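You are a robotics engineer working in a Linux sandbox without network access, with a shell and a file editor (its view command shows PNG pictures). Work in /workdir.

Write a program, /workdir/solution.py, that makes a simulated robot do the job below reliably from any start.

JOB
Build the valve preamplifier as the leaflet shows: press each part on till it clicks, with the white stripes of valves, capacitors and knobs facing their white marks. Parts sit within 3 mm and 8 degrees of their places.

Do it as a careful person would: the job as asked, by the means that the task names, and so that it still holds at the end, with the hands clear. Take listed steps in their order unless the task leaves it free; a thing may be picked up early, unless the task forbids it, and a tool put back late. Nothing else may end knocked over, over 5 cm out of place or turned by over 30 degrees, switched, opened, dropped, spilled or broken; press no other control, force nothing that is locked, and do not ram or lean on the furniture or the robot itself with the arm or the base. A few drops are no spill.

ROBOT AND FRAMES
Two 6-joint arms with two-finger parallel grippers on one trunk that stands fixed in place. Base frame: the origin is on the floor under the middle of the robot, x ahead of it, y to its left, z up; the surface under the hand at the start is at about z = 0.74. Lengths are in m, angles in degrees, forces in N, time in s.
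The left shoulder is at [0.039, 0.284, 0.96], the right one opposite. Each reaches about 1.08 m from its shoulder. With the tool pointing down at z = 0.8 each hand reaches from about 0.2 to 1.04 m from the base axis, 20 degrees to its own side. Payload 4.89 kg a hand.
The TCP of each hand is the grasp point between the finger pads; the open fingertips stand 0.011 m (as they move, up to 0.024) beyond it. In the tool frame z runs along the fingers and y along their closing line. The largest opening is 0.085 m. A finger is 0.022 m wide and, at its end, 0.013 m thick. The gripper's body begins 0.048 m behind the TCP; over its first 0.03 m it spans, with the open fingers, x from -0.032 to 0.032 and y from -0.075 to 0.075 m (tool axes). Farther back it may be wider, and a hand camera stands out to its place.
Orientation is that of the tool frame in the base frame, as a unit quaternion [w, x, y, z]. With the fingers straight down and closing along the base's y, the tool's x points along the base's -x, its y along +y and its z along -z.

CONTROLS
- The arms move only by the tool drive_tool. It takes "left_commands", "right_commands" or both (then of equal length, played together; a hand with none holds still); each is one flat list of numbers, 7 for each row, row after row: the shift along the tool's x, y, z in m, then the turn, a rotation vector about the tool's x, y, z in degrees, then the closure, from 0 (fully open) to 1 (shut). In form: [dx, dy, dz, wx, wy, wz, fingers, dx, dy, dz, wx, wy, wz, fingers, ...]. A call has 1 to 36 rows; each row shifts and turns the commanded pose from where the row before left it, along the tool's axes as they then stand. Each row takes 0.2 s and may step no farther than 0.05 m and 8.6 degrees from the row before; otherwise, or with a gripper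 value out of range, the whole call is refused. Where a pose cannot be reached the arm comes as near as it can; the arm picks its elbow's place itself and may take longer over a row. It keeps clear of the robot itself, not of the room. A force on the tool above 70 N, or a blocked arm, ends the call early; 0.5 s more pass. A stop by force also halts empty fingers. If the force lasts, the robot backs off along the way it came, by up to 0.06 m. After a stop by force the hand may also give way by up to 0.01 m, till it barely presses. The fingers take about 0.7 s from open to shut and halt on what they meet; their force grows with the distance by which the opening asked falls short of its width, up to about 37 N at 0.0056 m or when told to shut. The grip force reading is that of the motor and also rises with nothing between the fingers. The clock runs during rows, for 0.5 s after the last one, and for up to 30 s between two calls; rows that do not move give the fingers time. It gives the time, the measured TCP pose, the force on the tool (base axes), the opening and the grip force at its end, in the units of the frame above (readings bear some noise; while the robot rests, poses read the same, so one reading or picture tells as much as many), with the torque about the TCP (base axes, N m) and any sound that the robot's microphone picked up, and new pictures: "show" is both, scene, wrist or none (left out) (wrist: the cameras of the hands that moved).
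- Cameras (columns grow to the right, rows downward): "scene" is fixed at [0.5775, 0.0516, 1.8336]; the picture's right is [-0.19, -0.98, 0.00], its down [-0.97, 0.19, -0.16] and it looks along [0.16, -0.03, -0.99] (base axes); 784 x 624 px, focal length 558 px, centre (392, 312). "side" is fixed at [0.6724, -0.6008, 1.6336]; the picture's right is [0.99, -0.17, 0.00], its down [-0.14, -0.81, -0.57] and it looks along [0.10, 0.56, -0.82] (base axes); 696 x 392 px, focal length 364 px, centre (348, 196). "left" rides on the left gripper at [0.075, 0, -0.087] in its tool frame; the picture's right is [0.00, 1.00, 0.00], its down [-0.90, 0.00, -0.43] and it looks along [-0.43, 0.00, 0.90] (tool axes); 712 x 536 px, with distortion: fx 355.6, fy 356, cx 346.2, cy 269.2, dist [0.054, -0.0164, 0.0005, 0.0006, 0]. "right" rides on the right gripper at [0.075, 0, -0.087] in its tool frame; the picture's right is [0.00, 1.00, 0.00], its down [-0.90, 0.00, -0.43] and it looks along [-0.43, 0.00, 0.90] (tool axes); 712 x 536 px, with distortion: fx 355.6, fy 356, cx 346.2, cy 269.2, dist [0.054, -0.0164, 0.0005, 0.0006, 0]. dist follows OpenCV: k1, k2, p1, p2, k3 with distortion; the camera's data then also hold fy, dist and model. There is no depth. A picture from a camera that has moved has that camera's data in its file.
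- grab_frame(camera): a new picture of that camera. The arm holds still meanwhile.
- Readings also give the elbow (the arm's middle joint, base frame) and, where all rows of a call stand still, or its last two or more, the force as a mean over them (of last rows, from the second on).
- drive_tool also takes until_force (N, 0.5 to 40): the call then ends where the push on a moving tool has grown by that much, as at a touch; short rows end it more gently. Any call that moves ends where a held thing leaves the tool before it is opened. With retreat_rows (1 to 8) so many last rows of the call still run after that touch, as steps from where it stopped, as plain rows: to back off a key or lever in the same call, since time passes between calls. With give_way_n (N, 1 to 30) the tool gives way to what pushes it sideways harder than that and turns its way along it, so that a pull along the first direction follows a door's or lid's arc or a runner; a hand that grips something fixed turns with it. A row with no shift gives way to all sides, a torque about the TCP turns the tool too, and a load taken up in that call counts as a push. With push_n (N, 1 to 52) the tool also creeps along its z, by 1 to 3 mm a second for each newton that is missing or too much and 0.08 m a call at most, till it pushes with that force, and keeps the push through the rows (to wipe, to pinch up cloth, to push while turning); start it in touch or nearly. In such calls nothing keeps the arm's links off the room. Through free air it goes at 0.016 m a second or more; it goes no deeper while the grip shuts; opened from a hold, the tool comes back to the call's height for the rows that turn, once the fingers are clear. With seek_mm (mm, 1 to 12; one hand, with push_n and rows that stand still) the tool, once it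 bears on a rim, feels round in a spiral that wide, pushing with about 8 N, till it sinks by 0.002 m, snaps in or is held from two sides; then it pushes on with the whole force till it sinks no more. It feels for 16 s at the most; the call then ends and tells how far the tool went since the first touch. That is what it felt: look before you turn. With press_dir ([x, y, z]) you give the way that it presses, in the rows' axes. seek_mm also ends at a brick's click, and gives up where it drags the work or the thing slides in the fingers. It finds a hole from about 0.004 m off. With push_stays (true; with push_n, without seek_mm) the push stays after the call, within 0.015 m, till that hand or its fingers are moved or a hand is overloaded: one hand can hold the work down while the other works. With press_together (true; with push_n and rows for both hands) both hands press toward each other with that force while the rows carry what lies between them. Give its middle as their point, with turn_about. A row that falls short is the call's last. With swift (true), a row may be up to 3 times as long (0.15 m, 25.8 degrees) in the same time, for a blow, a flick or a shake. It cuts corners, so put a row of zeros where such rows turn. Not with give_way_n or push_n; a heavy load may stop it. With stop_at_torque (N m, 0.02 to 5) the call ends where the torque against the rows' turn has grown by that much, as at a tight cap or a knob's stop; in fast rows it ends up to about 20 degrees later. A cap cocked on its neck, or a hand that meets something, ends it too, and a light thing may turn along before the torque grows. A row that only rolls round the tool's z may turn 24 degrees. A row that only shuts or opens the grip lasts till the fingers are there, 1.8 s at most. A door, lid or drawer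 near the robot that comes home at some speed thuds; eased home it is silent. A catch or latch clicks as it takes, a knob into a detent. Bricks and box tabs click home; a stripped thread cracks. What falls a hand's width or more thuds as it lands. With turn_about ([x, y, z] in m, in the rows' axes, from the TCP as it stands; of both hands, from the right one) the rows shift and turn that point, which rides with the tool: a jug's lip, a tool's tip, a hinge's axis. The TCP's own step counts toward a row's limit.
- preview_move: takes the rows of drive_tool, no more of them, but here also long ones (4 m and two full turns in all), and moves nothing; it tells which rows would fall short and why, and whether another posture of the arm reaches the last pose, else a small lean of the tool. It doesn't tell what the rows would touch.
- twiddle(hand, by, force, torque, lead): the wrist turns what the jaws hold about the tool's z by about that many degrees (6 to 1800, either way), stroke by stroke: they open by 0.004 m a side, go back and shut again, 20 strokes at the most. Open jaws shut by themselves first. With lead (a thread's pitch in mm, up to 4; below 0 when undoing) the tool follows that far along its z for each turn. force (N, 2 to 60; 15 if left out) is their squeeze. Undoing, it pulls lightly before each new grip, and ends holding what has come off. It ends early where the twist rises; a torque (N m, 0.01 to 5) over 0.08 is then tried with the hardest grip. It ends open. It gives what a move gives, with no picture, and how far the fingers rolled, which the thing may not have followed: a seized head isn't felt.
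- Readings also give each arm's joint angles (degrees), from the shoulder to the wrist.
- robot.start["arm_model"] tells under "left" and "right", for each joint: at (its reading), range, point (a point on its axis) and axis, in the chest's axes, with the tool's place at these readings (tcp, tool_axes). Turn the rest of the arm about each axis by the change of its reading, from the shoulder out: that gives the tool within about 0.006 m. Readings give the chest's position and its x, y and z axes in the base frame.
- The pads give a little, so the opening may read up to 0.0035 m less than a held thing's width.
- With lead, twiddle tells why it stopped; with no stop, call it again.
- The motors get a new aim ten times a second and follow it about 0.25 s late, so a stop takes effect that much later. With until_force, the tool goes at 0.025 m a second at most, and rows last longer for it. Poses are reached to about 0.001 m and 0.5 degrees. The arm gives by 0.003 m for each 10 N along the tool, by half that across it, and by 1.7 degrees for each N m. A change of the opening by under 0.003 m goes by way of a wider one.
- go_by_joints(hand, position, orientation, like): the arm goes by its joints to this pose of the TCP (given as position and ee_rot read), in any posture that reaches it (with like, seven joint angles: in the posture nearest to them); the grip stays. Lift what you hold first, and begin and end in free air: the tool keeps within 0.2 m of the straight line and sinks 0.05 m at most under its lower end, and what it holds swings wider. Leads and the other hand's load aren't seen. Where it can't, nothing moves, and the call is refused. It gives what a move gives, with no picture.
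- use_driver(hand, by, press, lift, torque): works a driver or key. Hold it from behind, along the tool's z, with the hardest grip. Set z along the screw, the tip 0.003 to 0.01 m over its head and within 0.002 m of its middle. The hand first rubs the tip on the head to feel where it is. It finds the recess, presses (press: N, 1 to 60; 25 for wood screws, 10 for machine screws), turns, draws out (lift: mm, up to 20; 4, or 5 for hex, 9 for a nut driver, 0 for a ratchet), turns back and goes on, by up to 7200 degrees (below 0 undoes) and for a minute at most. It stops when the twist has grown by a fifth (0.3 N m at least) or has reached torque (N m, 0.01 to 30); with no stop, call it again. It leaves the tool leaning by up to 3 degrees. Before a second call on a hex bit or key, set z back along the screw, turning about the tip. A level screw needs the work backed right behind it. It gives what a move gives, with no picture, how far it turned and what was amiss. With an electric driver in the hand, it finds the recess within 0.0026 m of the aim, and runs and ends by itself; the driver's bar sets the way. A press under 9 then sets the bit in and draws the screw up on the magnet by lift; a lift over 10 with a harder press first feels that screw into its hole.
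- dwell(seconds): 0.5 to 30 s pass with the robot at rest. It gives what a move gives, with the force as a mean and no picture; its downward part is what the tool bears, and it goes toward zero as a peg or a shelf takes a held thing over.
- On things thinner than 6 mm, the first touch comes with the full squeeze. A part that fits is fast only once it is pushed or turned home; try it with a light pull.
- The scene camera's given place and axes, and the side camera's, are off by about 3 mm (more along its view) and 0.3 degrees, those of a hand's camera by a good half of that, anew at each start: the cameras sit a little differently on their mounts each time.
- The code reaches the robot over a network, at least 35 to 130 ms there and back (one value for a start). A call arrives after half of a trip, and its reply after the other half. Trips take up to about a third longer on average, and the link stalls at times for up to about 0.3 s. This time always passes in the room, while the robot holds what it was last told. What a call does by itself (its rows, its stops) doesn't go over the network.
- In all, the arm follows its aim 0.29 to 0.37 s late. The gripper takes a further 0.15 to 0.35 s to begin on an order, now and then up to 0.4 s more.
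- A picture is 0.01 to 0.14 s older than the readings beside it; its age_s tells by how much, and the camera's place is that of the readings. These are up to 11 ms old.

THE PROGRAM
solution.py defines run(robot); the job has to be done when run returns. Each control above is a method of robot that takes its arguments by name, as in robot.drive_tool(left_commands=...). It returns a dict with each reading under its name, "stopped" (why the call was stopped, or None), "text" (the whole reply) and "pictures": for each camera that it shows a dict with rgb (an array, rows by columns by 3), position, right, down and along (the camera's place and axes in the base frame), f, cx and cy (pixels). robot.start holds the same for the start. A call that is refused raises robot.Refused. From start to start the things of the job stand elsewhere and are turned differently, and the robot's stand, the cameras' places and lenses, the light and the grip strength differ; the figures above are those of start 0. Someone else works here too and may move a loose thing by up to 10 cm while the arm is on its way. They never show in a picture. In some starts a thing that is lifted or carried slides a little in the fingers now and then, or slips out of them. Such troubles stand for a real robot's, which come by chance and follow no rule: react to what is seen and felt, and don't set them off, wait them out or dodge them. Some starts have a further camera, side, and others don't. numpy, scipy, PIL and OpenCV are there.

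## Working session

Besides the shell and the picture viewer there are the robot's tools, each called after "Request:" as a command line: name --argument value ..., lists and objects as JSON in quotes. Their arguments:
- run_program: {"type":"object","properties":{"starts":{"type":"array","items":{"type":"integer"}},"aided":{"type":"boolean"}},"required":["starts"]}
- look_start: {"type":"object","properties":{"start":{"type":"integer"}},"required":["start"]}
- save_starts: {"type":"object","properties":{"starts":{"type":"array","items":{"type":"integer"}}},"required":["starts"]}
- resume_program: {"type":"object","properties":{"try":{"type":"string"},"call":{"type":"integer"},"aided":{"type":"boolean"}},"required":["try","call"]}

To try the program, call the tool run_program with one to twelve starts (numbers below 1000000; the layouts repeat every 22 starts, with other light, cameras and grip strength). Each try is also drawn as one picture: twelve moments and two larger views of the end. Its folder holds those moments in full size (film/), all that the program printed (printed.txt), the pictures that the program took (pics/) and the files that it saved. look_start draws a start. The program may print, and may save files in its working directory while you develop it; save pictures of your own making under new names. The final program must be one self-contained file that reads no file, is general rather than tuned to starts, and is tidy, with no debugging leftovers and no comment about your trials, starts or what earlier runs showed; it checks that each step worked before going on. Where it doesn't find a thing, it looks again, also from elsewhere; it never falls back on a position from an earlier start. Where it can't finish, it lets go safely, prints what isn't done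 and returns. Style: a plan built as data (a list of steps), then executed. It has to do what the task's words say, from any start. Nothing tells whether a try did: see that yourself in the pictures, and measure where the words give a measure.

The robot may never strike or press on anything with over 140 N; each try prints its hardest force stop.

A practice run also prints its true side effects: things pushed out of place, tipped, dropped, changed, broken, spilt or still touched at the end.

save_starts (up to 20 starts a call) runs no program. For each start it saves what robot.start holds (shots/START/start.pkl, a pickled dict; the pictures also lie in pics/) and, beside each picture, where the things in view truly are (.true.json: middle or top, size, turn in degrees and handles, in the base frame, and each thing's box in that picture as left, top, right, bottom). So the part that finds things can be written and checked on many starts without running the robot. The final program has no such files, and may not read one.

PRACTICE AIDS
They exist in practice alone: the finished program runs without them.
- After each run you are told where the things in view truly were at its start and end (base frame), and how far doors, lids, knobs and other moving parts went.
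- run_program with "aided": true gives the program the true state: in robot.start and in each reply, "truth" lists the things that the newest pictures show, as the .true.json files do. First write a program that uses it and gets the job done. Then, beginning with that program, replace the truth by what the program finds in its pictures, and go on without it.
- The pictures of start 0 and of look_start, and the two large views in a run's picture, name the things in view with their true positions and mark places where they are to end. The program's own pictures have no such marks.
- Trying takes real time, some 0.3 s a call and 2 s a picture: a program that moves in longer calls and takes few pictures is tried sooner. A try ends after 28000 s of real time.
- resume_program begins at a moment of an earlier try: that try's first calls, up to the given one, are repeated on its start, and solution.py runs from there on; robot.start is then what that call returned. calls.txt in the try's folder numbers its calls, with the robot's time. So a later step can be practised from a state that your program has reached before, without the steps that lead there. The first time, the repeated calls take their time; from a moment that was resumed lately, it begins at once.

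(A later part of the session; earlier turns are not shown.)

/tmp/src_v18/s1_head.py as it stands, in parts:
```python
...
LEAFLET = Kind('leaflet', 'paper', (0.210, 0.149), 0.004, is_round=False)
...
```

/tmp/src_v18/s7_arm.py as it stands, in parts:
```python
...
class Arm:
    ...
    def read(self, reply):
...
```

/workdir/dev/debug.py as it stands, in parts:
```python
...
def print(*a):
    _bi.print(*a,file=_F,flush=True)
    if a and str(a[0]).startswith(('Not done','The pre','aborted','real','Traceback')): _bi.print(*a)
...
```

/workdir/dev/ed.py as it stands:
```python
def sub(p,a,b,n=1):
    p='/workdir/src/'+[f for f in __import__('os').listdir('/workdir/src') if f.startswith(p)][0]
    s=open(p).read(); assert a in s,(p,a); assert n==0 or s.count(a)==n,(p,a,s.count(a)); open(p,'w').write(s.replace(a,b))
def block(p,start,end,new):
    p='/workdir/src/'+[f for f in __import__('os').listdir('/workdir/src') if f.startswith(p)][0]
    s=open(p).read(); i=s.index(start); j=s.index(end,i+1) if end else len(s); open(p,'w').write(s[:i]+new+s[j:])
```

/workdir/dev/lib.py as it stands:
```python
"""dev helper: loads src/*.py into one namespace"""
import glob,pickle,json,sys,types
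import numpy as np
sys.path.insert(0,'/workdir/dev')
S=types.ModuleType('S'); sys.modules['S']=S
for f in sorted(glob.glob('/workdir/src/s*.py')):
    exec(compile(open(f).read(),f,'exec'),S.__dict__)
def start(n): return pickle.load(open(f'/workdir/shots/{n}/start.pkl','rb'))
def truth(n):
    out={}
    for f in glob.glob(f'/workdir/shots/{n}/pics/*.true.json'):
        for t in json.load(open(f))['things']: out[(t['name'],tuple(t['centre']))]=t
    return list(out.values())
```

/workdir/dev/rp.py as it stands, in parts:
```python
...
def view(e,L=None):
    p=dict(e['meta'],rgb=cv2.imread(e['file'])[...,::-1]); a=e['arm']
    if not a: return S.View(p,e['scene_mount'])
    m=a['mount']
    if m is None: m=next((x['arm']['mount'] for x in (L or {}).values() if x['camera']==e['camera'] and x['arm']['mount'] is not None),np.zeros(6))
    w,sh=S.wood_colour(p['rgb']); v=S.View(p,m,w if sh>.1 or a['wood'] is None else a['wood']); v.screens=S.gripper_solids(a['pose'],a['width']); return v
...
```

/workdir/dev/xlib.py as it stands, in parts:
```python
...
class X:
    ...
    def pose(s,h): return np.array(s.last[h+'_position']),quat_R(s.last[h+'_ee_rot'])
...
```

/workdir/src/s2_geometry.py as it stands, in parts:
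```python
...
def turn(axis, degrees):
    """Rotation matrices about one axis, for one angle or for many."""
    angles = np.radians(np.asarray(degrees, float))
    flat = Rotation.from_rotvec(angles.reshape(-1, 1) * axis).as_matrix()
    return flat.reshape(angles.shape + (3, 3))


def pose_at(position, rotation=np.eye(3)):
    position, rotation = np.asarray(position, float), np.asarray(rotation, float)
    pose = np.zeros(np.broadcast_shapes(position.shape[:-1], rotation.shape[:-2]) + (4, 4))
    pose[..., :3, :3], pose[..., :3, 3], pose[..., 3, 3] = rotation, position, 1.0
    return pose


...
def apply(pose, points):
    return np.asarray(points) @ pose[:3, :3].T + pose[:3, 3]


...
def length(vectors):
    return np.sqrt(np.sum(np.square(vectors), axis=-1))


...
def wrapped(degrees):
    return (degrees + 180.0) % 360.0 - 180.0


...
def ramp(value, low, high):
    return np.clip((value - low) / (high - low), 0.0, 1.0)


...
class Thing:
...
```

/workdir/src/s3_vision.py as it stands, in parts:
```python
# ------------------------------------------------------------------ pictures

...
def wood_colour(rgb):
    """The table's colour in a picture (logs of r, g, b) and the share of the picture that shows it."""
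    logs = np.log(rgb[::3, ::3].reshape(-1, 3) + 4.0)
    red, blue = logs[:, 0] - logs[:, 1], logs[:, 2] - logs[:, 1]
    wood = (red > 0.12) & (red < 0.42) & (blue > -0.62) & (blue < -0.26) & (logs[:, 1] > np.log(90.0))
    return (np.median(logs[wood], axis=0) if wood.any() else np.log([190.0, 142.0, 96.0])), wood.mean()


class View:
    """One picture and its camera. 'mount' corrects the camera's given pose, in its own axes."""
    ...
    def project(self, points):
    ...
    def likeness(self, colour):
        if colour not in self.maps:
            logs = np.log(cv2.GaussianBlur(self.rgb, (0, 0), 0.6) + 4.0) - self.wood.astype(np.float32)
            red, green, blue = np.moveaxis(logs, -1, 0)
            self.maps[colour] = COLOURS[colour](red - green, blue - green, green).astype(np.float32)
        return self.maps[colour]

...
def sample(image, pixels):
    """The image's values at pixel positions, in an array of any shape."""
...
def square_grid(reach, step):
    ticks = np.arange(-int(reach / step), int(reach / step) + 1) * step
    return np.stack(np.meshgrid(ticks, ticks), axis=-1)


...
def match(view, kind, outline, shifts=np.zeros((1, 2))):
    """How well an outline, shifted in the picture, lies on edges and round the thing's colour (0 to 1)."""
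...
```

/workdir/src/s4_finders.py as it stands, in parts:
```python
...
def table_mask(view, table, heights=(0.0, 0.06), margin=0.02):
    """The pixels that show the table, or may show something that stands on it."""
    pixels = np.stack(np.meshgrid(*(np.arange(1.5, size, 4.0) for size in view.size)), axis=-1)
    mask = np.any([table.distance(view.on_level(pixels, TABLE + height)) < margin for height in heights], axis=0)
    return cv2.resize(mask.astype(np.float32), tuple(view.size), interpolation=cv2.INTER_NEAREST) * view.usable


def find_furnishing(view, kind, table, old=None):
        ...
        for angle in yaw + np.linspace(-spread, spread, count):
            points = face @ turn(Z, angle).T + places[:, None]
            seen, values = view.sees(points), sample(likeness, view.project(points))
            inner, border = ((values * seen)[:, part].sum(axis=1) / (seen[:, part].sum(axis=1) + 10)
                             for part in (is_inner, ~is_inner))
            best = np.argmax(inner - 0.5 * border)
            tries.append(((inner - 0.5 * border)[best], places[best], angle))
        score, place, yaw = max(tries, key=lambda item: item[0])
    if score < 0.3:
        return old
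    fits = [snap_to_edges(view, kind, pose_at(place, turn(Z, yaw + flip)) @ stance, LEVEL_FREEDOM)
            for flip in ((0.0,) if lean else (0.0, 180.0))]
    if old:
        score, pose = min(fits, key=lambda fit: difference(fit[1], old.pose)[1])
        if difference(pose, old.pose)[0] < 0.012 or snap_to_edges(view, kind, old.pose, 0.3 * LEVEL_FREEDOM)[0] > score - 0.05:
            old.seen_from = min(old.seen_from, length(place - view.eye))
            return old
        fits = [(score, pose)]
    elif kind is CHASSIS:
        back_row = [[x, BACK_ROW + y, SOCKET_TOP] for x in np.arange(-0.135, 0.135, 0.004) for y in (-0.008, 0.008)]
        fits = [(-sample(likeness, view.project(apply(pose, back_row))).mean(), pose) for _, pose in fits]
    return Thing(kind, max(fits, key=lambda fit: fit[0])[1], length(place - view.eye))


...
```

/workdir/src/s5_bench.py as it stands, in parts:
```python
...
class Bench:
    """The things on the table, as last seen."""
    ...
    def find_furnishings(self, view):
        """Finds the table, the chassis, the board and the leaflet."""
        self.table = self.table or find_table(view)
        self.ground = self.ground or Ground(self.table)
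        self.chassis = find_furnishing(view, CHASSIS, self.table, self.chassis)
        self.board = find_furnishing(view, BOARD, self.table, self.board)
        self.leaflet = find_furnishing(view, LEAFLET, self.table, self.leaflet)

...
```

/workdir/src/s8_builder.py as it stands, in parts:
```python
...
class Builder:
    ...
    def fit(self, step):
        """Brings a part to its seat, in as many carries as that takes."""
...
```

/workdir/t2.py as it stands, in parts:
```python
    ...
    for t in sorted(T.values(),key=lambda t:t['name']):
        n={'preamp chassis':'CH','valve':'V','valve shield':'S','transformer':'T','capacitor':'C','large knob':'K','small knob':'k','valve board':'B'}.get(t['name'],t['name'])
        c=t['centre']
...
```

```bash
cd /workdir; cat > dev/t_first.py <<'E'
from lib import *
import time
part=int(sys.argv[1])
nums=[n for n in list(range(0,40))+list(range(1000,1060))][part::2]
src=open('/workdir/src/s4_finders.py').read()
src=src.replace("    if score < 0.3:\n        return old\n","    DBG[kind.name]=score\n    if score < 0.3:\n        return old\n")
src=src.replace("    return Thing(kind, max(fits, key=lambda fit: fit[0])[1], length(place - view.eye))","    DBG[kind.name+'f']=[f[0] for f in fits]\n    return Thing(kind, max(fits, key=lambda fit: fit[0])[1], length(place - view.eye))")
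S.DBG={}
exec(compile(src,'s4','exec'),S.__dict__)
for n in nums:
    try: st=start(n)
    except FileNotFoundError: continue
    v=S.View(st['pictures']['scene']); b=S.Bench(); S.DBG.clear()
    b.find_furnishings(v)
    T={t['name']:t for t in truth(n)}
    ch=T['preamp chassis']; bo=T.get('valve board')
    e=1000*np.linalg.norm(b.chassis.pose[:2,3]-ch['centre'][:2]) if b.chassis else -1
    yaw=np.degrees(np.arctan2(b.chassis.pose[1,0],b.chassis.pose[0,0])) if b.chassis else 0
    eb=1000*np.linalg.norm(b.board.pose[:2,3]-bo['centre'][:2]) if b.board and bo else -1
    yb=np.degrees(np.arctan2(b.board.pose[1,0],b.board.pose[0,0])) if b.board else 0
    D=S.DBG
    print(n,'wood %.2f'%S.wood_colour(v.rgb)[1],'ch %.2f e %.0f dyaw %.1f flip %s'%(D['chassis'],e,S.wrapped(yaw-ch['yaw']-90),np.round(D.get('chassisf',[]),2)),
      'bo %.2f e %.0f dyaw %.0f %s'%(D['board'],eb,S.wrapped(yb-bo['yaw']) if bo else 0,np.round(D.get('boardf',[]),2)),'le %.2f'%D['leaflet'],'tab %.3f %.0f'%(b.table.pose[0,3]-0.32,np.degrees(np.arctan2(b.table.pose[1,0],b.table.pose[0,0]))),flush=True)
E
(dev/dv t_first.py 0 > /tmp/f0.txt 2>&1 &  dev/dv t_first.py 1 > /tmp/f1.txt 2>&1; wait); cat /tmp/f0.txt /tmp/f1.txt | sort -n | cut -c1-130
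```

```text
0 wood 0.40 ch 0.85 e 1 dyaw -90.3 flip [-0.5 -1. ] bo 0.79 e 2 dyaw 91 [0.83 0.73] le 0.97 tab 0.607 0
1 wood 0.47 ch 0.85 e 6 dyaw -90.3 flip [-0.46 -1.  ] bo 0.83 e 7 dyaw 90 [0.78 0.85] le 0.94 tab 0.617 0
2 wood 0.44 ch 0.85 e 4 dyaw -90.1 flip [-1.   -0.43] bo 0.93 e 2 dyaw 90 [0.86 0.96] le 0.89 tab 0.613 0
3 wood 0.50 ch 0.85 e 4 dyaw -90.4 flip [-0.51 -1.  ] bo 0.81 e 5 dyaw 90 [0.84 0.74] le 0.93 tab 0.617 0
4 wood 0.43 ch 0.86 e 6 dyaw -90.5 flip [-0.48 -1.  ] bo 0.84 e 6 dyaw 90 [0.76 0.85] le 0.94 tab 0.607 0
5 wood 0.39 ch 0.81 e 8 dyaw -90.2 flip [-1.  -0.4] bo 0.81 e 6 dyaw 90 [0.87 0.79] le 0.97 tab 0.607 0
6 wood 0.44 ch 0.84 e 3 dyaw -89.7 flip [-0.42 -1.  ] bo 0.92 e -1 dyaw 0 [0.94 0.84] le 0.92 tab 0.657 0
7 wood 0.39 ch 0.85 e 3 dyaw -90.3 flip [-0.48 -1.  ] bo 0.89 e 0 dyaw 90 [0.81 0.91] le 0.96 tab 0.613 0
8 wood 0.48 ch 0.86 e 4 dyaw -89.8 flip [-0.49 -0.99] bo 0.86 e 5 dyaw 90 [0.91 0.79] le 0.99 tab 0.613 0
9 wood 0.42 ch 0.84 e 5 dyaw -90.3 flip [-1.   -0.36] bo 0.83 e 3 dyaw 90 [0.92 0.84] le 0.96 tab 0.607 0
10 wood 0.41 ch 0.87 e 6 dyaw -89.8 flip [-0.43 -1.  ] bo 0.82 e 8 dyaw 90 [0.8  0.89] le 0.92 tab 0.607 0
11 wood 0.43 ch 0.85 e 3 dyaw -89.9 flip [-0.52 -1.  ] bo 0.92 e 2 dyaw 90 [0.94 0.84] le 0.96 tab 0.613 0
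12 wood 0.38 ch 0.85 e 4 dyaw -90.4 flip [-0.51 -1.  ] bo 0.87 e 5 dyaw 90 [0.8  0.91] le 0.98 tab 0.613 0
13 wood 0.38 ch 0.86 e 4 dyaw -90.1 flip [-1.   -0.43] bo 0.87 e -1 dyaw 0 [0.83 0.92] le 0.98 tab 0.613 0
14 wood 0.23 ch 0.82 e 5 dyaw -90.2 flip [-0.38 -0.97] bo 0.90 e -1 dyaw 0 [0.97 0.85] le 0.96 tab 0.607 0
15 wood 0.48 ch 0.59 e 53 dyaw -90.7 flip [-0.39 -1.  ] bo 0.84 e 3 dyaw 90 [0.79 0.86] le 0.97 tab 0.613 0
16 wood 0.39 ch 0.86 e 7 dyaw -89.8 flip [-0.45 -1.  ] bo 0.72 e 6 dyaw 90 [0.74 0.82] le 0.93 tab 0.603 0
17 wood 0.44 ch 0.84 e 2 dyaw -90.6 flip [-1.   -0.37] bo 0.92 e 3 dyaw 90 [0.85 0.94] le 0.96 tab 0.657 0
18 wood 0.39 ch 0.82 e 9 dyaw -90.4 flip [-0.41 -1.  ] bo 0.85 e 9 dyaw 90 [0.91 0.85] le 0.98 tab 0.667 0
19 wood 0.48 ch 0.81 e 7 dyaw -89.9 flip [-0.36 -0.99] bo 0.84 e 7 dyaw 90 [0.9  0.81] le 0.96 tab 0.617 0
20 wood 0.46 ch 0.80 e 5 dyaw -89.7 flip [-0.31 -0.99] bo 0.86 e -1 dyaw 0 [0.9  0.79] le 0.94 tab 0.613 0
21 wood 0.54 ch 0.89 e 7 dyaw -90.1 flip [-1.   -0.49] bo 0.87 e 7 dyaw 90 [0.75 0.87] le 0.94 tab 0.603 0
22 wood 0.43 ch 0.85 e 10 dyaw -90.8 flip [-0.5 -1. ] bo 0.90 e 11 dyaw 90 [0.82 0.94] le 0.98 tab 0.607 0
23 wood 0.46 ch 0.85 e 3 dyaw -89.5 flip [-0.53 -0.98] bo 0.82 e 3 dyaw 91 [0.83 0.89] le 0.97 tab 0.613 0
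24 wood 0.38 ch 0.89 e 1 dyaw -90.3 flip [-1.   -0.49] bo 0.93 e 4 dyaw 90 [0.97 0.86] le 0.95 tab 0.607 0
25 wood 0.41 ch 0.86 e 3 dyaw -90.0 flip [-0.52 -1.  ] bo 0.80 e 3 dyaw 90 [0.85 0.79] le 0.91 tab 0.607 0
26 wood 0.45 ch 0.84 e 1 dyaw -90.5 flip [-0.47 -1.  ] bo 0.84 e 2 dyaw 90 [0.87 0.78] le 0.97 tab 0.613 0
27 wood 0.51 ch 0.87 e 5 dyaw -90.3 flip [-1.  -0.5] bo 0.83 e 4 dyaw 90 [0.8  0.88] le 0.95 tab 0.607 0
28 wood 0.43 ch 0.85 e 4 dyaw -90.1 flip [-0.47 -1.  ] bo 0.91 e -1 dyaw 0 [0.92 0.83] le 0.94 tab 0.662 0
29 wood 0.39 ch 0.85 e 3 dyaw -90.4 flip [-0.47 -1.  ] bo 0.90 e 4 dyaw 90 [0.83 0.92] le 0.93 tab 0.613 0
30 wood 0.55 ch 0.83 e 3 dyaw -89.5 flip [-0.41 -0.99] bo 0.94 e 3 dyaw 90 [0.83 0.96] le 0.94 tab 0.613 0
31 wood 0.40 ch 0.85 e 3 dyaw -90.1 flip [-0.4 -1. ] bo 0.86 e 4 dyaw 90 [0.91 0.84] le 0.97 tab 0.613 0
32 wood 0.42 ch 0.88 e 4 dyaw -90.5 flip [-1.   -0.39] bo 0.82 e 5 dyaw 90 [0.76 0.83] le 0.93 tab 0.613 0
33 wood 0.37 ch 0.85 e 6 dyaw -89.4 flip [-0.49 -1.  ] bo 0.91 e 7 dyaw 90 [0.85 0.94] le 0.98 tab 0.603 0
34 wood 0.43 ch 0.83 e 3 dyaw -89.6 flip [-0.43 -0.99] bo 0.77 e 4 dyaw 90 [0.76 0.7 ] le 0.95 tab 0.607 0
35 wood 0.36 ch 0.87 e 8 dyaw -90.6 flip [-1.   -0.49] bo 0.84 e 7 dyaw 90 [0.81 0.9 ] le 0.94 tab 0.603 0
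36 wood 0.33 ch 0.85 e 5 dyaw -90.0 flip [-0.49 -0.99] bo 0.90 e 8 dyaw 90 [0.92 0.83] le 0.95 tab 0.607 0
37 wood 0.44 ch 0.84 e 4 dyaw -89.9 flip [-0.47 -1.  ] bo 0.82 e -1 dyaw 0 [0.76 0.83] le 0.93 tab 0.613 0
38 wood 0.45 ch 0.82 e 2 dyaw -89.6 flip [-0.41 -1.  ] bo 0.89 e 3 dyaw 90 [0.79 0.9 ] le 0.97 tab 0.607 0
39 wood 0.37 ch 0.89 e 4 dyaw -90.9 flip [-0.47 -1.  ] bo 0.91 e 6 dyaw 89 [0.85 0.94] le 0.92 tab 0.662 0
1000 wood 0.40 ch 0.82 e 8 dyaw -90.2 flip [-0.34 -1.  ] bo 0.84 e 8 dyaw 90 [0.92 0.82] le 0.95 tab 0.607 0
1001 wood 0.37 ch 0.81 e 4 dyaw -89.5 flip [-0.35 -0.99] bo 0.84 e 2 dyaw 90 [0.76 0.84] le 0.88 tab 0.613 0
1002 wood 0.42 ch 0.85 e 4 dyaw -90.4 flip [-0.51 -1.  ] bo 0.86 e 4 dyaw 90 [0.91 0.8 ] le 0.98 tab 0.613 0
1003 wood 0.52 ch 0.82 e 2 dyaw -90.3 flip [-0.36 -1.  ] bo 0.82 e 4 dyaw 90 [0.9  0.81] le 0.99 tab 0.607 0
1004 wood 0.40 ch 0.85 e 8 dyaw -89.8 flip [-0.51 -1.  ] bo 0.91 e 13 dyaw 90 [0.82 0.93] le 0.96 tab 0.607 0
1005 wood 0.46 ch 0.85 e 5 dyaw -89.8 flip [-0.51 -1.  ] bo 0.82 e 3 dyaw 90 [0.88 0.79] le 0.99 tab 0.613 0
1006 wood 0.46 ch 0.85 e 3 dyaw -89.6 flip [-0.51 -1.  ] bo 0.92 e 7 dyaw 90 [0.96 0.86] le 0.97 tab 0.607 0
1007 wood 0.48 ch 0.83 e 4 dyaw -90.1 flip [-0.39 -1.  ] bo 0.85 e -1 dyaw 0 [0.75 0.83] le 0.95 tab 0.657 0
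1008 wood 0.49 ch 0.83 e 6 dyaw -90.0 flip [-0.44 -0.99] bo 0.59 e 4 dyaw 90 [0.75 0.67] le 0.93 tab 0.657 0
1009 wood 0.36 ch 0.84 e 4 dyaw -89.9 flip [-0.45 -1.  ] bo 0.84 e 3 dyaw 90 [0.8  0.88] le 0.94 tab 0.607 0
1010 wood 0.44 ch 0.81 e 7 dyaw -89.7 flip [-0.31 -1.  ] bo 0.82 e -1 dyaw 0 [0.93 0.86] le 0.97 tab 0.607 0
1011 wood 0.56 ch 0.89 e 4 dyaw -90.1 flip [-1.   -0.49] bo 0.86 e 3 dyaw 90 [0.78 0.87] le 0.93 tab 0.613 0
1012 wood 0.38 ch 0.86 e 5 dyaw -90.4 flip [-0.54 -1.  ] bo 0.88 e 5 dyaw 90 [0.81 0.92] le 0.96 tab 0.607 0
1013 wood 0.51 ch 0.84 e 2 dyaw -90.4 flip [-0.45 -0.99] bo 0.70 e 3 dyaw 90 [0.67 0.74] le 0.94 tab 0.607 0
1014 wood 0.40 ch 0.85 e 3 dyaw -90.2 flip [-0.42 -1.  ] bo 0.88 e 5 dyaw 90 [0.87 0.75] le 0.97 tab 0.613 0
1015 wood 0.51 ch 0.87 e 8 dyaw -90.3 flip [-0.45 -1.  ] bo 0.83 e 10 dyaw 90 [0.74 0.83] le 0.92 tab 0.622 -2
1016 wood 0.41 ch 0.85 e 6 dyaw -90.5 flip [-0.48 -1.  ] bo 0.85 e 4 dyaw 90 [0.78 0.87] le 0.91 tab 0.607 0
1017 wood 0.40 ch 0.82 e 3 dyaw -90.0 flip [-1.   -0.36] bo 0.69 e 2 dyaw 90 [0.78 0.7 ] le 0.97 tab 0.607 0
1018 wood 0.33 ch 0.86 e 7 dyaw -90.2 flip [-0.5 -1. ] bo 0.77 e 7 dyaw 90 [0.72 0.84] le 0.90 tab 0.662 0
1019 wood 0.42 ch 0.85 e 2 dyaw -90.6 flip [-0.5 -1. ] bo 0.91 e 1 dyaw 90 [0.93 0.8 ] le 0.98 tab 0.607 0
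1020 wood 0.50 ch 0.83 e 2 dyaw -90.0 flip [-0.45 -0.98] bo 0.89 e 4 dyaw 90 [0.94 0.84] le 0.97 tab 0.612 -1
1021 wood 0.52 ch 0.82 e 2 dyaw -90.1 flip [-0.35 -0.99] bo 0.85 e 1 dyaw 90 [0.79 0.86] le 0.95 tab 0.613 0
1022 wood 0.35 ch 0.88 e 2 dyaw -90.1 flip [-0.38 -1.  ] bo 0.82 e 3 dyaw 90 [0.79 0.88] le 0.92 tab 0.607 0
1023 wood 0.41 ch 0.85 e 6 dyaw -90.0 flip [-0.51 -1.  ] bo 0.92 e 8 dyaw 90 [0.85 0.95] le 0.98 tab 0.613 0
1024 wood 0.41 ch 0.85 e 6 dyaw -90.0 flip [-0.51 -1.  ] bo 0.91 e 6 dyaw 90 [0.95 0.83] le 0.95 tab 0.607 0
1025 wood 0.53 ch 0.86 e 5 dyaw -90.6 flip [-0.44 -1.  ] bo 0.82 e 5 dyaw 90 [0.89 0.83] le 0.96 tab 0.607 0
1026 wood 0.42 ch 0.85 e 9 dyaw -90.0 flip [-0.49 -0.99] bo 0.89 e 11 dyaw 90 [0.95 0.86] le 0.96 tab 0.603 0
1027 wood 0.48 ch 0.83 e 3 dyaw -90.0 flip [-0.43 -0.99] bo 0.84 e 3 dyaw 90 [0.78 0.86] le 0.94 tab 0.613 0
1028 wood 0.41 ch 0.89 e 4 dyaw -90.1 flip [-0.52 -1.  ] bo 0.92 e 6 dyaw 90 [0.93 0.84] le 0.94 tab 0.613 0
1029 wood 0.53 ch 0.82 e 3 dyaw -90.4 flip [-0.34 -1.  ] bo 0.58 e 3 dyaw 90 [0.7  0.65] le 0.95 tab 0.657 0
1030 wood 0.45 ch 0.85 e 8 dyaw -90.4 flip [-0.49 -1.  ] bo 0.86 e -1 dyaw 0 [0.91 0.83] le 0.97 tab 0.667 0
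1031 wood 0.49 ch 0.81 e 2 dyaw -89.8 flip [-0.34 -0.99] bo 0.87 e 2 dyaw 90 [0.91 0.82] le 0.95 tab 0.613 0
1032 wood 0.36 ch 0.80 e 6 dyaw -90.1 flip [-0.33 -0.98] bo 0.82 e 7 dyaw 90 [0.91 0.83] le 0.98 tab 0.617 0
1033 wood 0.40 ch 0.87 e 11 dyaw -90.2 flip [-1.   -0.39] bo 0.88 e 9 dyaw 90 [0.78 0.9 ] le 0.84 tab 0.613 0
1034 wood 0.40 ch 0.81 e 5 dyaw -90.8 flip [-0.51 -1.  ] bo 0.84 e 4 dyaw 90 [0.75 0.84] le 0.97 tab 0.617 0
1035 wood 0.54 ch 0.85 e 5 dyaw -89.8 flip [-0.5  -0.99] bo 0.83 e 6 dyaw 90 [0.88 0.82] le 0.94 tab 0.607 0
1036 wood 0.50 ch 0.86 e 2 dyaw -90.0 flip [-0.35 -1.  ] bo 0.90 e 3 dyaw 90 [0.78 0.88] le 0.95 tab 0.613 0
1037 wood 0.47 ch 0.90 e 4 dyaw -90.4 flip [-0.52 -0.99] bo 0.85 e -1 dyaw 0 [0.92 0.84] le 0.86 tab 0.613 0
1038 wood 0.42 ch 0.84 e 8 dyaw -90.3 flip [-0.46 -0.99] bo 0.79 e 8 dyaw 90 [0.74 0.85] le 0.93 tab 0.607 0
1039 wood 0.42 ch 0.81 e 3 dyaw -90.0 flip [-1.   -0.33] bo 0.76 e 5 dyaw 91 [0.84 0.74] le 0.96 tab 0.607 0
1040 wood 0.43 ch 0.85 e 10 dyaw -89.8 flip [-0.52 -1.  ] bo 0.93 e -1 dyaw 0 [0.85 0.95] le 0.98 tab 0.657 0
1041 wood 0.37 ch 0.84 e 5 dyaw -90.3 flip [-0.46 -1.  ] bo 0.90 e 6 dyaw 90 [0.83 0.93] le 0.93 tab 0.613 0
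1042 wood 0.51 ch 0.86 e 3 dyaw -89.6 flip [-0.49 -1.  ] bo 0.93 e 3 dyaw 90 [0.97 0.85] le 0.98 tab 0.607 0
1043 wood 0.48 ch 0.82 e 5 dyaw -90.3 flip [-1.   -0.37] bo 0.82 e 7 dyaw 90 [0.78 0.84] le 0.96 tab 0.617 0
1044 wood 0.40 ch 0.88 e 1 dyaw -89.8 flip [-1.   -0.42] bo 0.84 e 2 dyaw 90 [0.84 0.9 ] le 0.98 tab 0.607 0
1045 wood 0.25 ch 0.87 e 8 dyaw -89.9 flip [-0.52 -1.  ] bo 0.85 e 10 dyaw 90 [0.8  0.89] le 0.92 tab 0.603 0
1046 wood 0.43 ch 0.81 e 6 dyaw -90.0 flip [-0.35 -1.  ] bo 0.77 e 8 dyaw 90 [0.84 0.76] le 0.92 tab 0.613 0
1047 wood 0.39 ch 0.85 e 2 dyaw -90.2 flip [-0.49 -1.  ] bo 0.74 e 2 dyaw 90 [0.82 0.75] le 0.94 tab 0.607 0
1048 wood 0.38 ch 0.84 e 12 dyaw -90.1 flip [-0.37 -0.99] bo 0.91 e 12 dyaw 90 [0.96 0.86] le 0.99 tab 0.623 0
1049 wood 0.46 ch 0.86 e 12 dyaw -90.2 flip [-0.49 -0.99] bo 0.85 e 12 dyaw 90 [0.79 0.87] le 0.95 tab 0.622 1
1050 wood 0.28 ch 0.84 e 3 dyaw -89.9 flip [-0.37 -1.  ] bo 0.93 e 4 dyaw 90 [0.85 0.96] le 0.92 tab 0.613 0
1051 wood 0.49 ch 0.86 e 7 dyaw -90.4 flip [-1.   -0.48] bo 0.88 e 8 dyaw 90 [0.91 0.81] le 0.98 tab 0.657 0
1052 wood 0.45 ch 0.78 e 3 dyaw -90.3 flip [-0.28 -0.98] bo 0.35 e 97 dyaw -180 [0.37 0.4 ] le 0.95 tab 0.657 0
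1053 wood 0.48 ch 0.88 e 8 dyaw -89.8 flip [-0.52 -1.  ] bo 0.86 e 6 dyaw 90 [0.8  0.89] le 0.92 tab 0.617 0
1054 wood 0.48 ch 0.84 e 4 dyaw -90.2 flip [-0.48 -1.  ] bo 0.85 e 8 dyaw 90 [0.83 0.89] le 0.94 tab 0.607 0
1055 wood 0.50 ch 0.86 e 2 dyaw -90.0 flip [-1.   -0.49] bo 0.86 e 2 dyaw 90 [0.78 0.89] le 0.96 tab 0.607 0
1056 wood 0.41 ch 0.81 e 10 dyaw -90.3 flip [-0.38 -0.99] bo 0.91 e 10 dyaw 90 [0.92 0.81] le 0.92 tab 0.603 0
1057 wood 0.52 ch 0.84 e 13 dyaw -90.3 flip [-0.42 -1.  ] bo 0.85 e 16 dyaw 90 [0.76 0.83] le 0.93 tab 0.607 0
1058 wood 0.41 ch 0.86 e 4 dyaw -90.6 flip [-0.46 -1.  ] bo 0.87 e 4 dyaw 90 [0.84 0.9 ] le 0.96 tab 0.613 0
1059 wood 0.34 ch 0.86 e 2 dyaw -90.3 flip [-0.48 -1.  ] bo 0.69 e 945 dyaw -118 [0.4  0.43] le 0.91 tab 0.613 0
```

```bash
cd /workdir; dev/dv <<'E'
from lib import *
import cv2
ims=[start(n)['pictures']['scene']['rgb'] for n in (15,1052,1059,1029)]
im=np.vstack([np.hstack(ims[:2]),np.hstack(ims[2:])])
cv2.imwrite('/workdir/v/o.png',np.asarray(im,np.uint8)[...,::-1])
for n in (15,1052,1059,1029):
    print(n,[(t['name'],t['centre']) for t in truth(n) if t['name'] in('valve board','preamp chassis')])
E
```

```text
15 [('preamp chassis', [0.8, 0.07, 0.774]), ('valve board', [0.81, 0.32, 0.748])]
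1052 [('preamp chassis', [0.866, -0.148, 0.774]), ('valve board', [0.879, 0.117, 0.748])]
1059 [('preamp chassis', [0.799, 0.032, 0.774]), ('valve board', [0.817, 0.281, 0.748])]
1029 [('preamp chassis', [0.864, -0.037, 0.774]), ('valve board', [0.86, 0.22, 0.748])]
```

View /workdir/v/o.png

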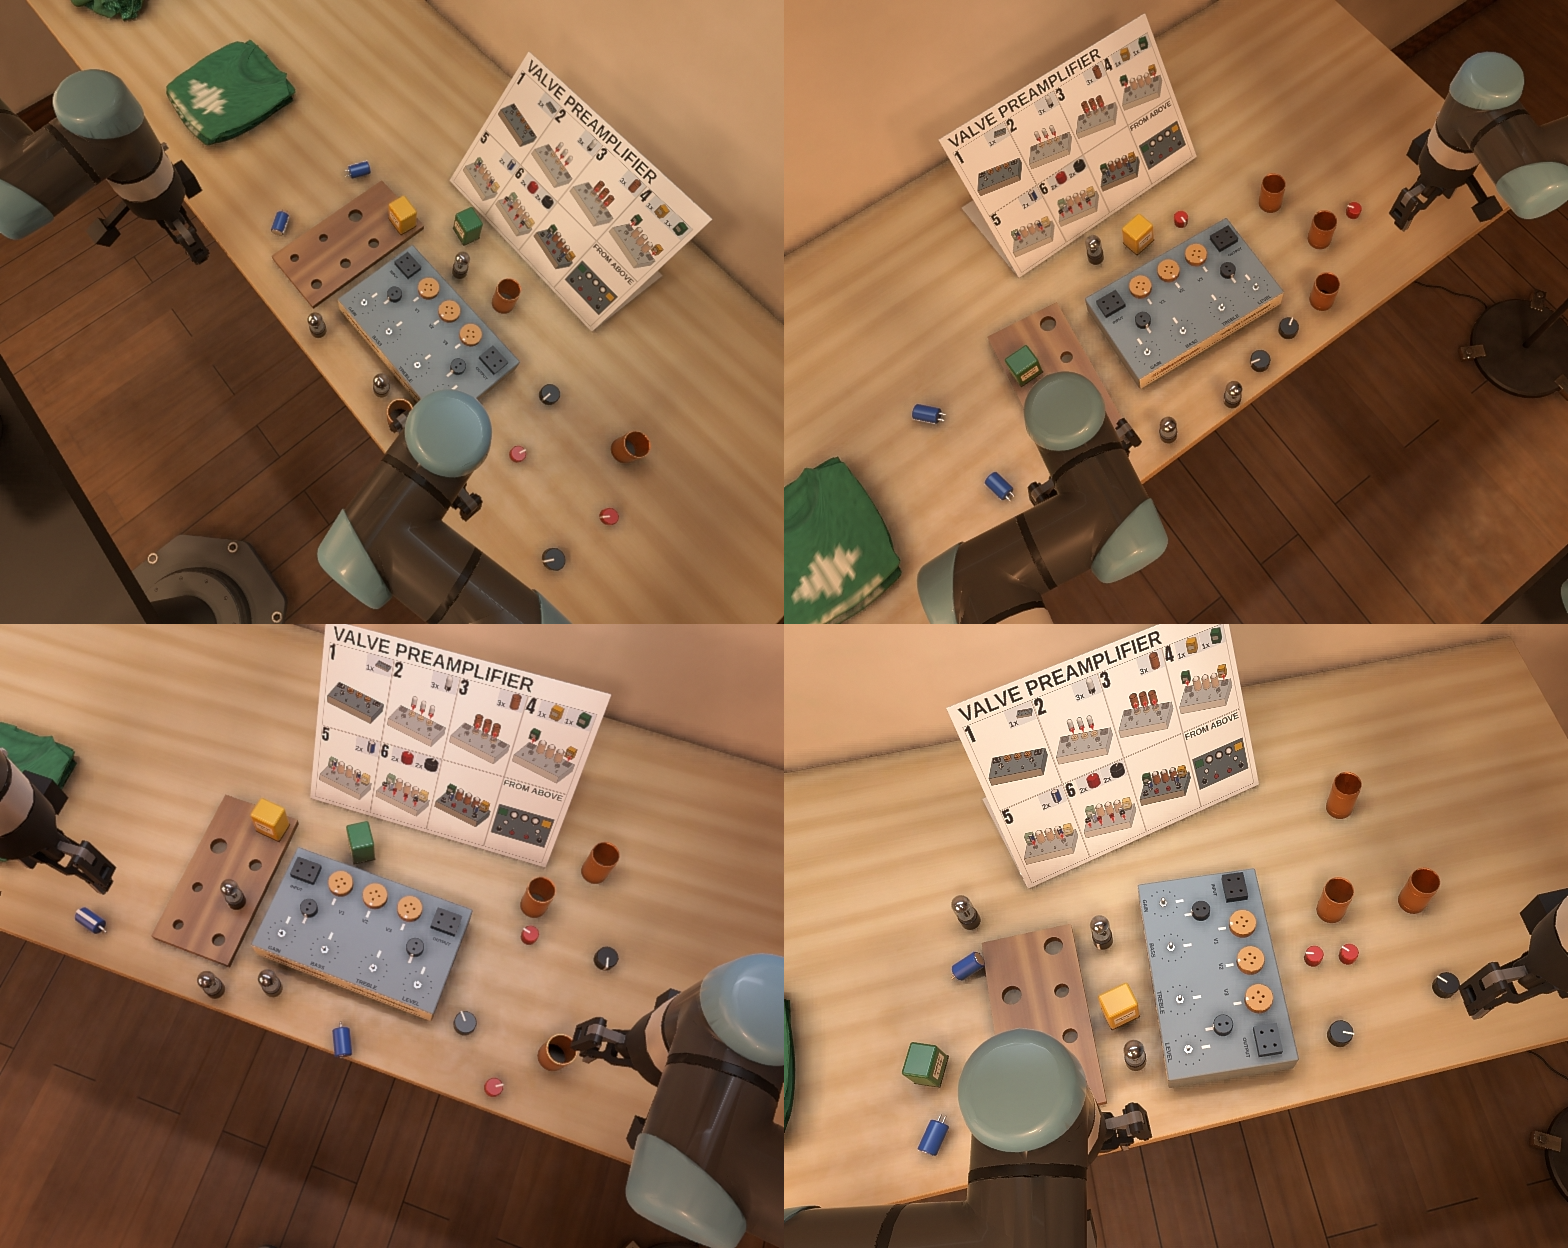

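```bash
cd /workdir; sed -n 1,135p src/s3_vision.py; dev/dv <<'E'
from lib import *
import cv2
v=S.View(start(1059)['pictures']['scene']); b=S.Bench(); b.find_furnishings(v)
lk=v.likeness('teak'); m=S.table_mask(v,b.table)
im=v.rgb.copy().astype(np.uint8)
p=v.project(S.apply(b.board.pose,[[x*.138,y*.068,.016] for x,y in((1,1),(1,-1),(-1,-1),(-1,1))]))
cv2.polylines(im,[p.round().astype(np.int32)],True,(0,255,0),2)
g=np.dstack([lk*255,lk*m*255,m*80]).astype(np.uint8)
cv2.imwrite('/workdir/v/o.png',np.hstack([im,g])[...,::-1]); print(b.board.pose[:3,3], np.exp(v.wood))
E
```

```text
# ------------------------------------------------------------------ pictures

def is_neutral_dark(red, blue, light):
    return (ramp(-light, 0.28, 0.55) * ramp(-red, -0.30, -0.15) * ramp(blue, -0.45, -0.25)
            * ramp(-blue, -0.55, -0.42) * ramp(red + 0.9 * blue, -0.35, -0.2))


# How like a colour a pixel is, from its log ratios red/green and blue/green and its log
# brightness, each taken against the table's wood.
COLOURS = {
    'blue': lambda red, blue, light: ramp(blue, 0.40, 0.54),
    'bluish': lambda red, blue, light: ramp(blue, 0.30, 0.38),
    'navy': lambda red, blue, light: np.maximum(ramp(blue, 0.40, 0.54), ramp(-light - red, 0.85, 1.15)),
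    'green': lambda red, blue, light: ramp(-red - 0.9 * blue, 0.12, 0.26) * ramp(-red, 0.15, 0.3),
    'red': lambda red, blue, light: ramp(red + blue, 0.22, 0.4) * ramp(red, 0.1, 0.25),
    'yellow': lambda red, blue, light: (ramp(-blue - 1.5 * red, 0.1, 0.28) * ramp(-blue, 0.1, 0.25)
                                        * ramp(red, -0.2, -0.1) * ramp(light, -1.5, -1.1)),
    'copper': lambda red, blue, light: ramp(red + 0.12 * blue, 0.17, 0.27) * ramp(-red - blue, -0.25, -0.1),
    'dark': is_neutral_dark,
    'shade': lambda red, blue, light: ramp(-light, 0.35, 0.6),
    'grey': lambda red, blue, light: ramp(blue, 0.15, 0.28) * ramp(-blue, -0.60, -0.48),
    'steel': lambda red, blue, light: ramp(blue, 0.22, 0.29) * ramp(-blue, -0.55, -0.45) * ramp(light, -0.7, -0.45),
    'paper': lambda red, blue, light: ramp(blue, 0.09, 0.14) * ramp(-blue, -0.30, -0.26) * ramp(light, 0.0, 0.1),
    'teak': lambda red, blue, light: ramp(red + 0.6 * blue, 0.035, 0.075) * ramp(-red, -0.35, -0.25),
    'foreign': lambda red, blue, light: ramp(np.hypot(red, blue), 0.2, 0.3),
    'wood': lambda red, blue, light: ramp(-np.hypot(red, blue), -0.22, -0.12) * ramp(light, -0.65, -0.45),
}


def wood_colour(rgb):
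    """The table's colour in a picture (logs of r, g, b) and the share of the picture that shows it."""
    logs = np.log(rgb[::3, ::3].reshape(-1, 3) + 4.0)
    red, blue = logs[:, 0] - logs[:, 1], logs[:, 2] - logs[:, 1]
    wood = (red > 0.12) & (red < 0.42) & (blue > -0.62) & (blue < -0.26) & (logs[:, 1] > np.log(90.0))
    return (np.median(logs[wood], axis=0) if wood.any() else np.log([190.0, 142.0, 96.0])), wood.mean()


class View:
    """One picture and its camera. 'mount' corrects the camera's given pose, in its own axes."""

    def __init__(self, picture, mount=np.zeros(6), wood=None):
        self.rgb = np.asarray(picture['rgb'], np.float32)
        self.size = np.array(self.rgb.shape[1::-1])
        axes = np.stack([picture['right'], picture['down'], picture['along']], axis=1)
        self.given_pose = pose_at(picture['position'], axes)
        self.focal = np.array([picture['f'], picture.get('fy', picture['f'])])
        self.middle = np.array([picture['cx'], picture['cy']]) - 0.5
        self.distortion = np.array(picture.get('dist', np.zeros(5)), float)
        self.wood = wood_colour(self.rgb)[0] if wood is None else wood
        self.screens = []                                   # solids of the robot that block the sight
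        self.usable = np.ones(self.rgb.shape[:2], np.float32)
        self.maps = {}
        self.remount(mount)

    def remount(self, mount):
        self.pose = self.given_pose @ pose_at(mount[:3], Rotation.from_rotvec(mount[3:]).as_matrix())
        self.eye = self.pose[:3, 3]

    def project(self, points):
        inner = local(self.pose, points)
        depth = np.maximum(inner[..., 2], 1e-3)
        x, y = np.clip(inner[..., 0] / depth, -1.6, 1.6), np.clip(inner[..., 1] / depth, -1.6, 1.6)
        k1, k2, p1, p2, k3 = self.distortion
        square = x * x + y * y
        gain = 1 + square * (k1 + square * (k2 + square * k3))
        return self.middle + self.focal * np.stack([x * gain + 2 * p1 * x * y + p2 * (square + 2 * x * x),
                                                    y * gain + 2 * p2 * x * y + p1 * (square + 2 * y * y)], axis=-1)

    def on_level(self, pixels, height):
        """Where the rays through these pixels meet a level plane."""
        flat = (np.reshape(pixels, (-1, 1, 2)) - self.middle) / self.focal
        flat = cv2.undistortPoints(flat, np.eye(3), self.distortion).reshape(-1, 2)
        rays = np.c_[flat, np.ones(len(flat))] @ self.pose[:3, :3].T
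        points = self.eye + rays * ((height - self.eye[2]) / np.minimum(rays[:, 2], -1e-3))[:, None]
        return points.reshape(np.shape(pixels)[:-1] + (3,))

    def scale(self, point):
        """Pixels to the metre at a point."""
        return self.focal[0] / max(local(self.pose, point)[2], 0.03)

    def spread(self, point):
        """How loosely the view fixes a place on a level: the covariance of its x and y."""
        way = unit(point - self.eye)
        ahead = unit(way[:2])
        return (0.004 * length(point - self.eye)) ** 2 * (np.eye(2) + (1.0 / (way[2] ** 6 + 1e-3) - 1.0) * np.outer(ahead, ahead))

    def likeness(self, colour):
        if colour not in self.maps:
            logs = np.log(cv2.GaussianBlur(self.rgb, (0, 0), 0.6) + 4.0) - self.wood.astype(np.float32)
            red, green, blue = np.moveaxis(logs, -1, 0)
            self.maps[colour] = COLOURS[colour](red - green, blue - green, green).astype(np.float32)
        return self.maps[colour]

    def slopes(self):
        """The picture's gradients along columns and rows, as shares of its local brightness."""
        if 'slopes' not in self.maps:
            smooth = cv2.GaussianBlur(self.rgb, (0, 0), 0.8)
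            level = 8.0 * (cv2.GaussianBlur(self.rgb.mean(axis=2), (0, 0), 2.0)[..., None] + 30.0)
            self.maps['slopes'] = [cv2.Sobel(smooth, cv2.CV_32F, *order) / level for order in ((1, 0), (0, 1))]
        return self.maps['slopes']

    def edge_strength(self, pixels, normals):
        along_x, along_y = (sample(slope, pixels) for slope in self.slopes())
        return length(along_x * normals[..., :1] + along_y * normals[..., 1:])

    def sees(self, points, solids=()):
        pixels = self.project(points)
        seen = np.all((pixels > 3) & (pixels < self.size - 4), axis=-1) & (sample(self.usable, pixels) > 0.5)
        middle = points.reshape(-1, 3).mean(axis=0)
        spread, way = length(points - middle).max(), unit(middle - self.eye)
        for solid in (*self.screens, *solids):
            if length(cross(solid.centre - self.eye, way)) < spread + length(solid.half):
                seen &= ~solid.hides(self.eye, points)
        return seen

    def blot(self, mask, solids, margin=0.002):
        """Clears the mask where these solids show, and gives it back."""
        for solid in solids:
            hull = cv2.convexHull(self.project(solid.skin(0.02)).round().astype(np.int32))
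            cv2.fillConvexPoly(mask, hull, 0)
            cv2.polylines(mask, [hull], True, 0, 2 * int(np.ceil(margin * self.scale(solid.centre))))
        return mask


def sample(image, pixels):
    """The image's values at pixel positions, in an array of any shape."""
    flat = np.asarray(pixels, np.float32).reshape(-1, 2)
    grid = np.zeros((len(flat) // 128 + 1, 128, 2), np.float32)
    grid.reshape(-1, 2)[:len(flat)] = flat
    values = cv2.remap(image, grid, None, cv2.INTER_LINEAR, borderMode=cv2.BORDER_REPLICATE)
    return values.reshape((-1,) + image.shape[2:])[:len(flat)].reshape(np.shape(pixels)[:-1] + image.shape[2:])


def square_grid(reach, step):
    ticks = np.arange(-int(reach / step), int(reach / step) + 1) * step
[ 0.74026135 -0.66108951  0.74      ] [182.99997  137.00002  100.999985]
```

View /workdir/v/o.png

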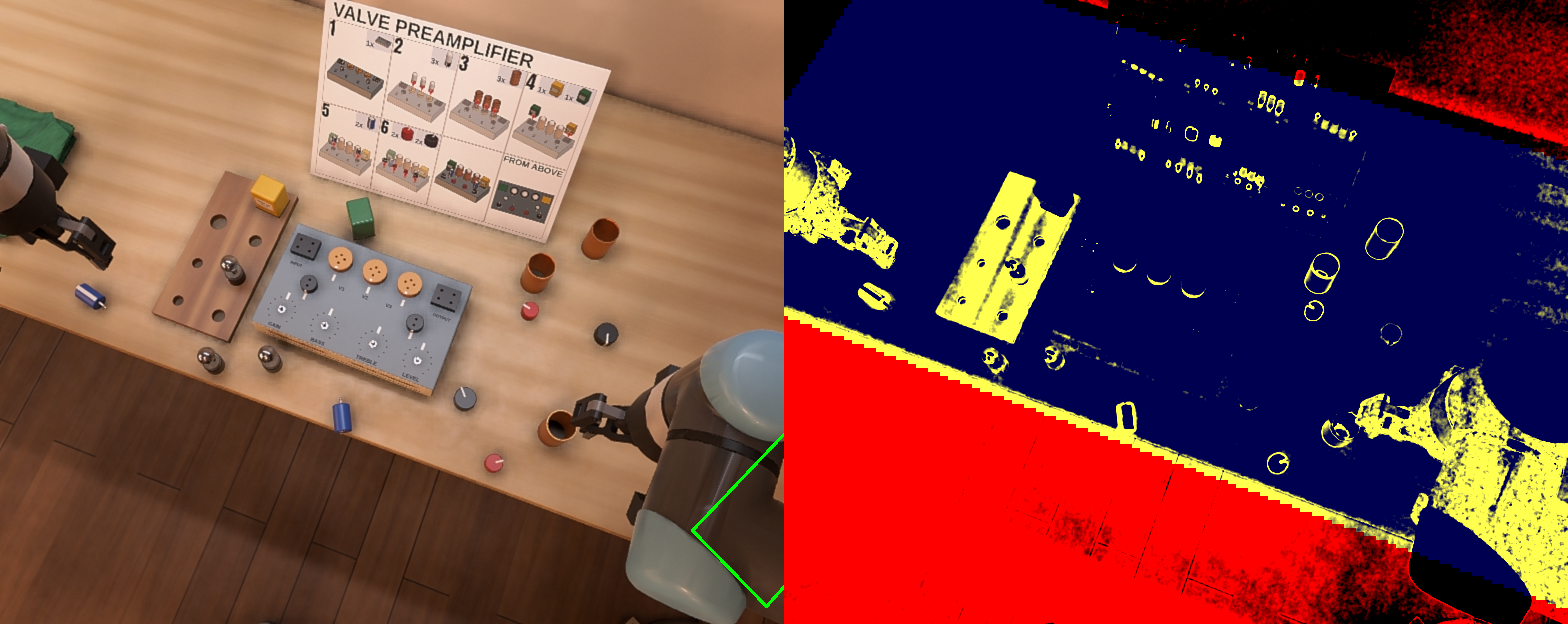

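```bash
cd /workdir; grep -n "teak\|kind.colour" src/*.py | cut -c1-170; dev/dv <<'E'
from lib import *
import cv2
rows=[]
for n in list(range(0,40))+list(range(1000,1060)):
    T={t['name']:t for t in truth(n)}
    if 'valve board' not in T: continue
    v=S.View(start(n)['pictures']['scene']); bo=T['valve board']
    pose=S.pose_at([*bo['centre'][:2],0.74],S.turn(S.Z,bo['yaw']+90))
    g=S.square_grid(1.0,0.04).reshape(-1,2)*[.128,.058]
    px=v.project(S.apply(pose,np.c_[g,np.full(len(g),.016)]))
    light=np.log(cv2.GaussianBlur(v.rgb,(0,0),.6)[...,1]+4)-v.wood[1]
    lk=S.sample(v.likeness('teak'),px); li=S.sample(light.astype(np.float32),px)
    rows.append((n,lk.mean(),*np.percentile(li[lk>.5],[5,25,50,95])))
    if n==1059:
        sel=(v.likeness('teak')>.5); sel[:400]=False; sel[:,:640]=False
        print('arm',np.percentile(light[sel],[5,25,50,75,95]))
rows=np.array(rows); np.set_printoptions(precision=2,suppress=True)
print(np.percentile(rows[:,1:],[0,5,50,95,100],axis=0))
print(rows[np.argsort(rows[:,3])[:6]])
E
```

```text
src/s1_head.py:59:BOARD = Kind('board', 'teak', (0.138, 0.068), 0.016, is_round=False)
src/s3_vision.py:24:    'teak': lambda red, blue, light: ramp(red + 0.6 * blue, 0.035, 0.075) * ramp(-red, -0.35, -0.25),
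src/s3_vision.py:241:    own, second = (sample(view.likeness(colour), rings) for colour in (kind.colour, kind.second_colour))
src/s4_finders.py:29:    likeness = view.likeness(kind.colour) * (view.usable if kind is LEAFLET else table_mask(view, table))
src/s4_finders.py:247:    likeness = np.maximum(view.likeness(kind.colour), (kind is BLACK_KNOB) * view.likeness(kind.second_colour))
src/s4_finders.py:249:    for operation, radius in ((cv2.MORPH_CLOSE, 0.004), (cv2.MORPH_OPEN, 0.009))[:1 + (kind.colour == 'dark')]:
src/s4_finders.py:270:    if kind.colour == 'dark' and pose[2, 2] > 0.98:
src/s5_bench.py:129:        for colour in dict.fromkeys(kind.colour for kind in KINDS):
src/s5_bench.py:130:            kinds = [kind for kind in KINDS if kind.colour == colour]
arm [-1.61073662 -1.2742517  -1.13662553 -0.99021888 -0.86200268]
[[ 0.37 -1.14 -0.37 -0.29 -0.16]
 [ 0.74 -0.56 -0.31 -0.25 -0.12]
 [ 0.86 -0.4  -0.23 -0.19 -0.05]
 [ 0.94 -0.25 -0.16 -0.11  0.01]
 [ 0.95 -0.17 -0.06 -0.02  0.1 ]]
[[1057.      0.84   -0.71   -0.37   -0.29   -0.15]
 [   1.      0.85   -0.56   -0.36   -0.29   -0.16]
 [  15.      0.88   -0.45   -0.34   -0.27   -0.12]
 [1022.      0.85   -0.46   -0.32   -0.25   -0.1 ]
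 [  17.      0.93   -0.45   -0.32   -0.26   -0.11]
 [1021.      0.85   -0.49   -0.31   -0.23   -0.07]]
```

```bash
cd /workdir; dev/dv <<'E'
import sys; sys.path.insert(0,'/workdir/dev')
from ed import *
sub('s3',"    'shade': lambda red, blue, light: ramp(-light, 0.35, 0.6),\n","    'shade': lambda red, blue, light: ramp(-light, 0.35, 0.6),\n    'lit': lambda red, blue, light: ramp(light, -0.95, -0.75),\n")
sub('s4',"    likeness = view.likeness(kind.colour) * (view.usable if kind is LEAFLET else table_mask(view, table))\n",
"    likeness = view.likeness(kind.colour) * view.likeness('lit') * (view.usable if kind is LEAFLET else table_mask(view, table))\n")
E
cp /tmp/f0.txt /tmp/g0.txt; cp /tmp/f1.txt /tmp/g1.txt
(dev/dv t_first.py 0 > /tmp/f0.txt 2>&1 &  dev/dv t_first.py 1 > /tmp/f1.txt 2>&1; wait); python3 - <<'E'
import re
def rd(*fs):
    o={}
    for f in fs:
        for l in open(f):
            m=re.match(r'(\d+) .*ch (\S+) e (\S+) .*bo (\S+) e (\S+) dyaw (\S+)',l)
            if m: o[int(m[1])]=[float(x) for x in m.groups()[1:]]
    return o
a=rd('/tmp/g0.txt','/tmp/g1.txt'); b=rd('/tmp/f0.txt','/tmp/f1.txt')
print(len(a),len(b))
for n in sorted(a):
    if abs(a[n][1]-b[n][1])>1 or abs(a[n][3]-b[n][3])>1 or abs(a[n][2]-b[n][2])>.05 or a[n][4]!=b[n][4]: print(n,a[n],b[n])
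E
```

```text
100 100
1052 [0.78, 3.0, 0.35, 97.0, -180.0] [0.78, 3.0, 0.34, 68.0, 90.0]
1058 [0.86, 4.0, 0.87, 4.0, 90.0] [0.86, 4.0, 0.82, 4.0, 90.0]
1059 [0.86, 2.0, 0.69, 945.0, -118.0] [0.86, 2.0, 0.78, 1.0, 90.0]
```

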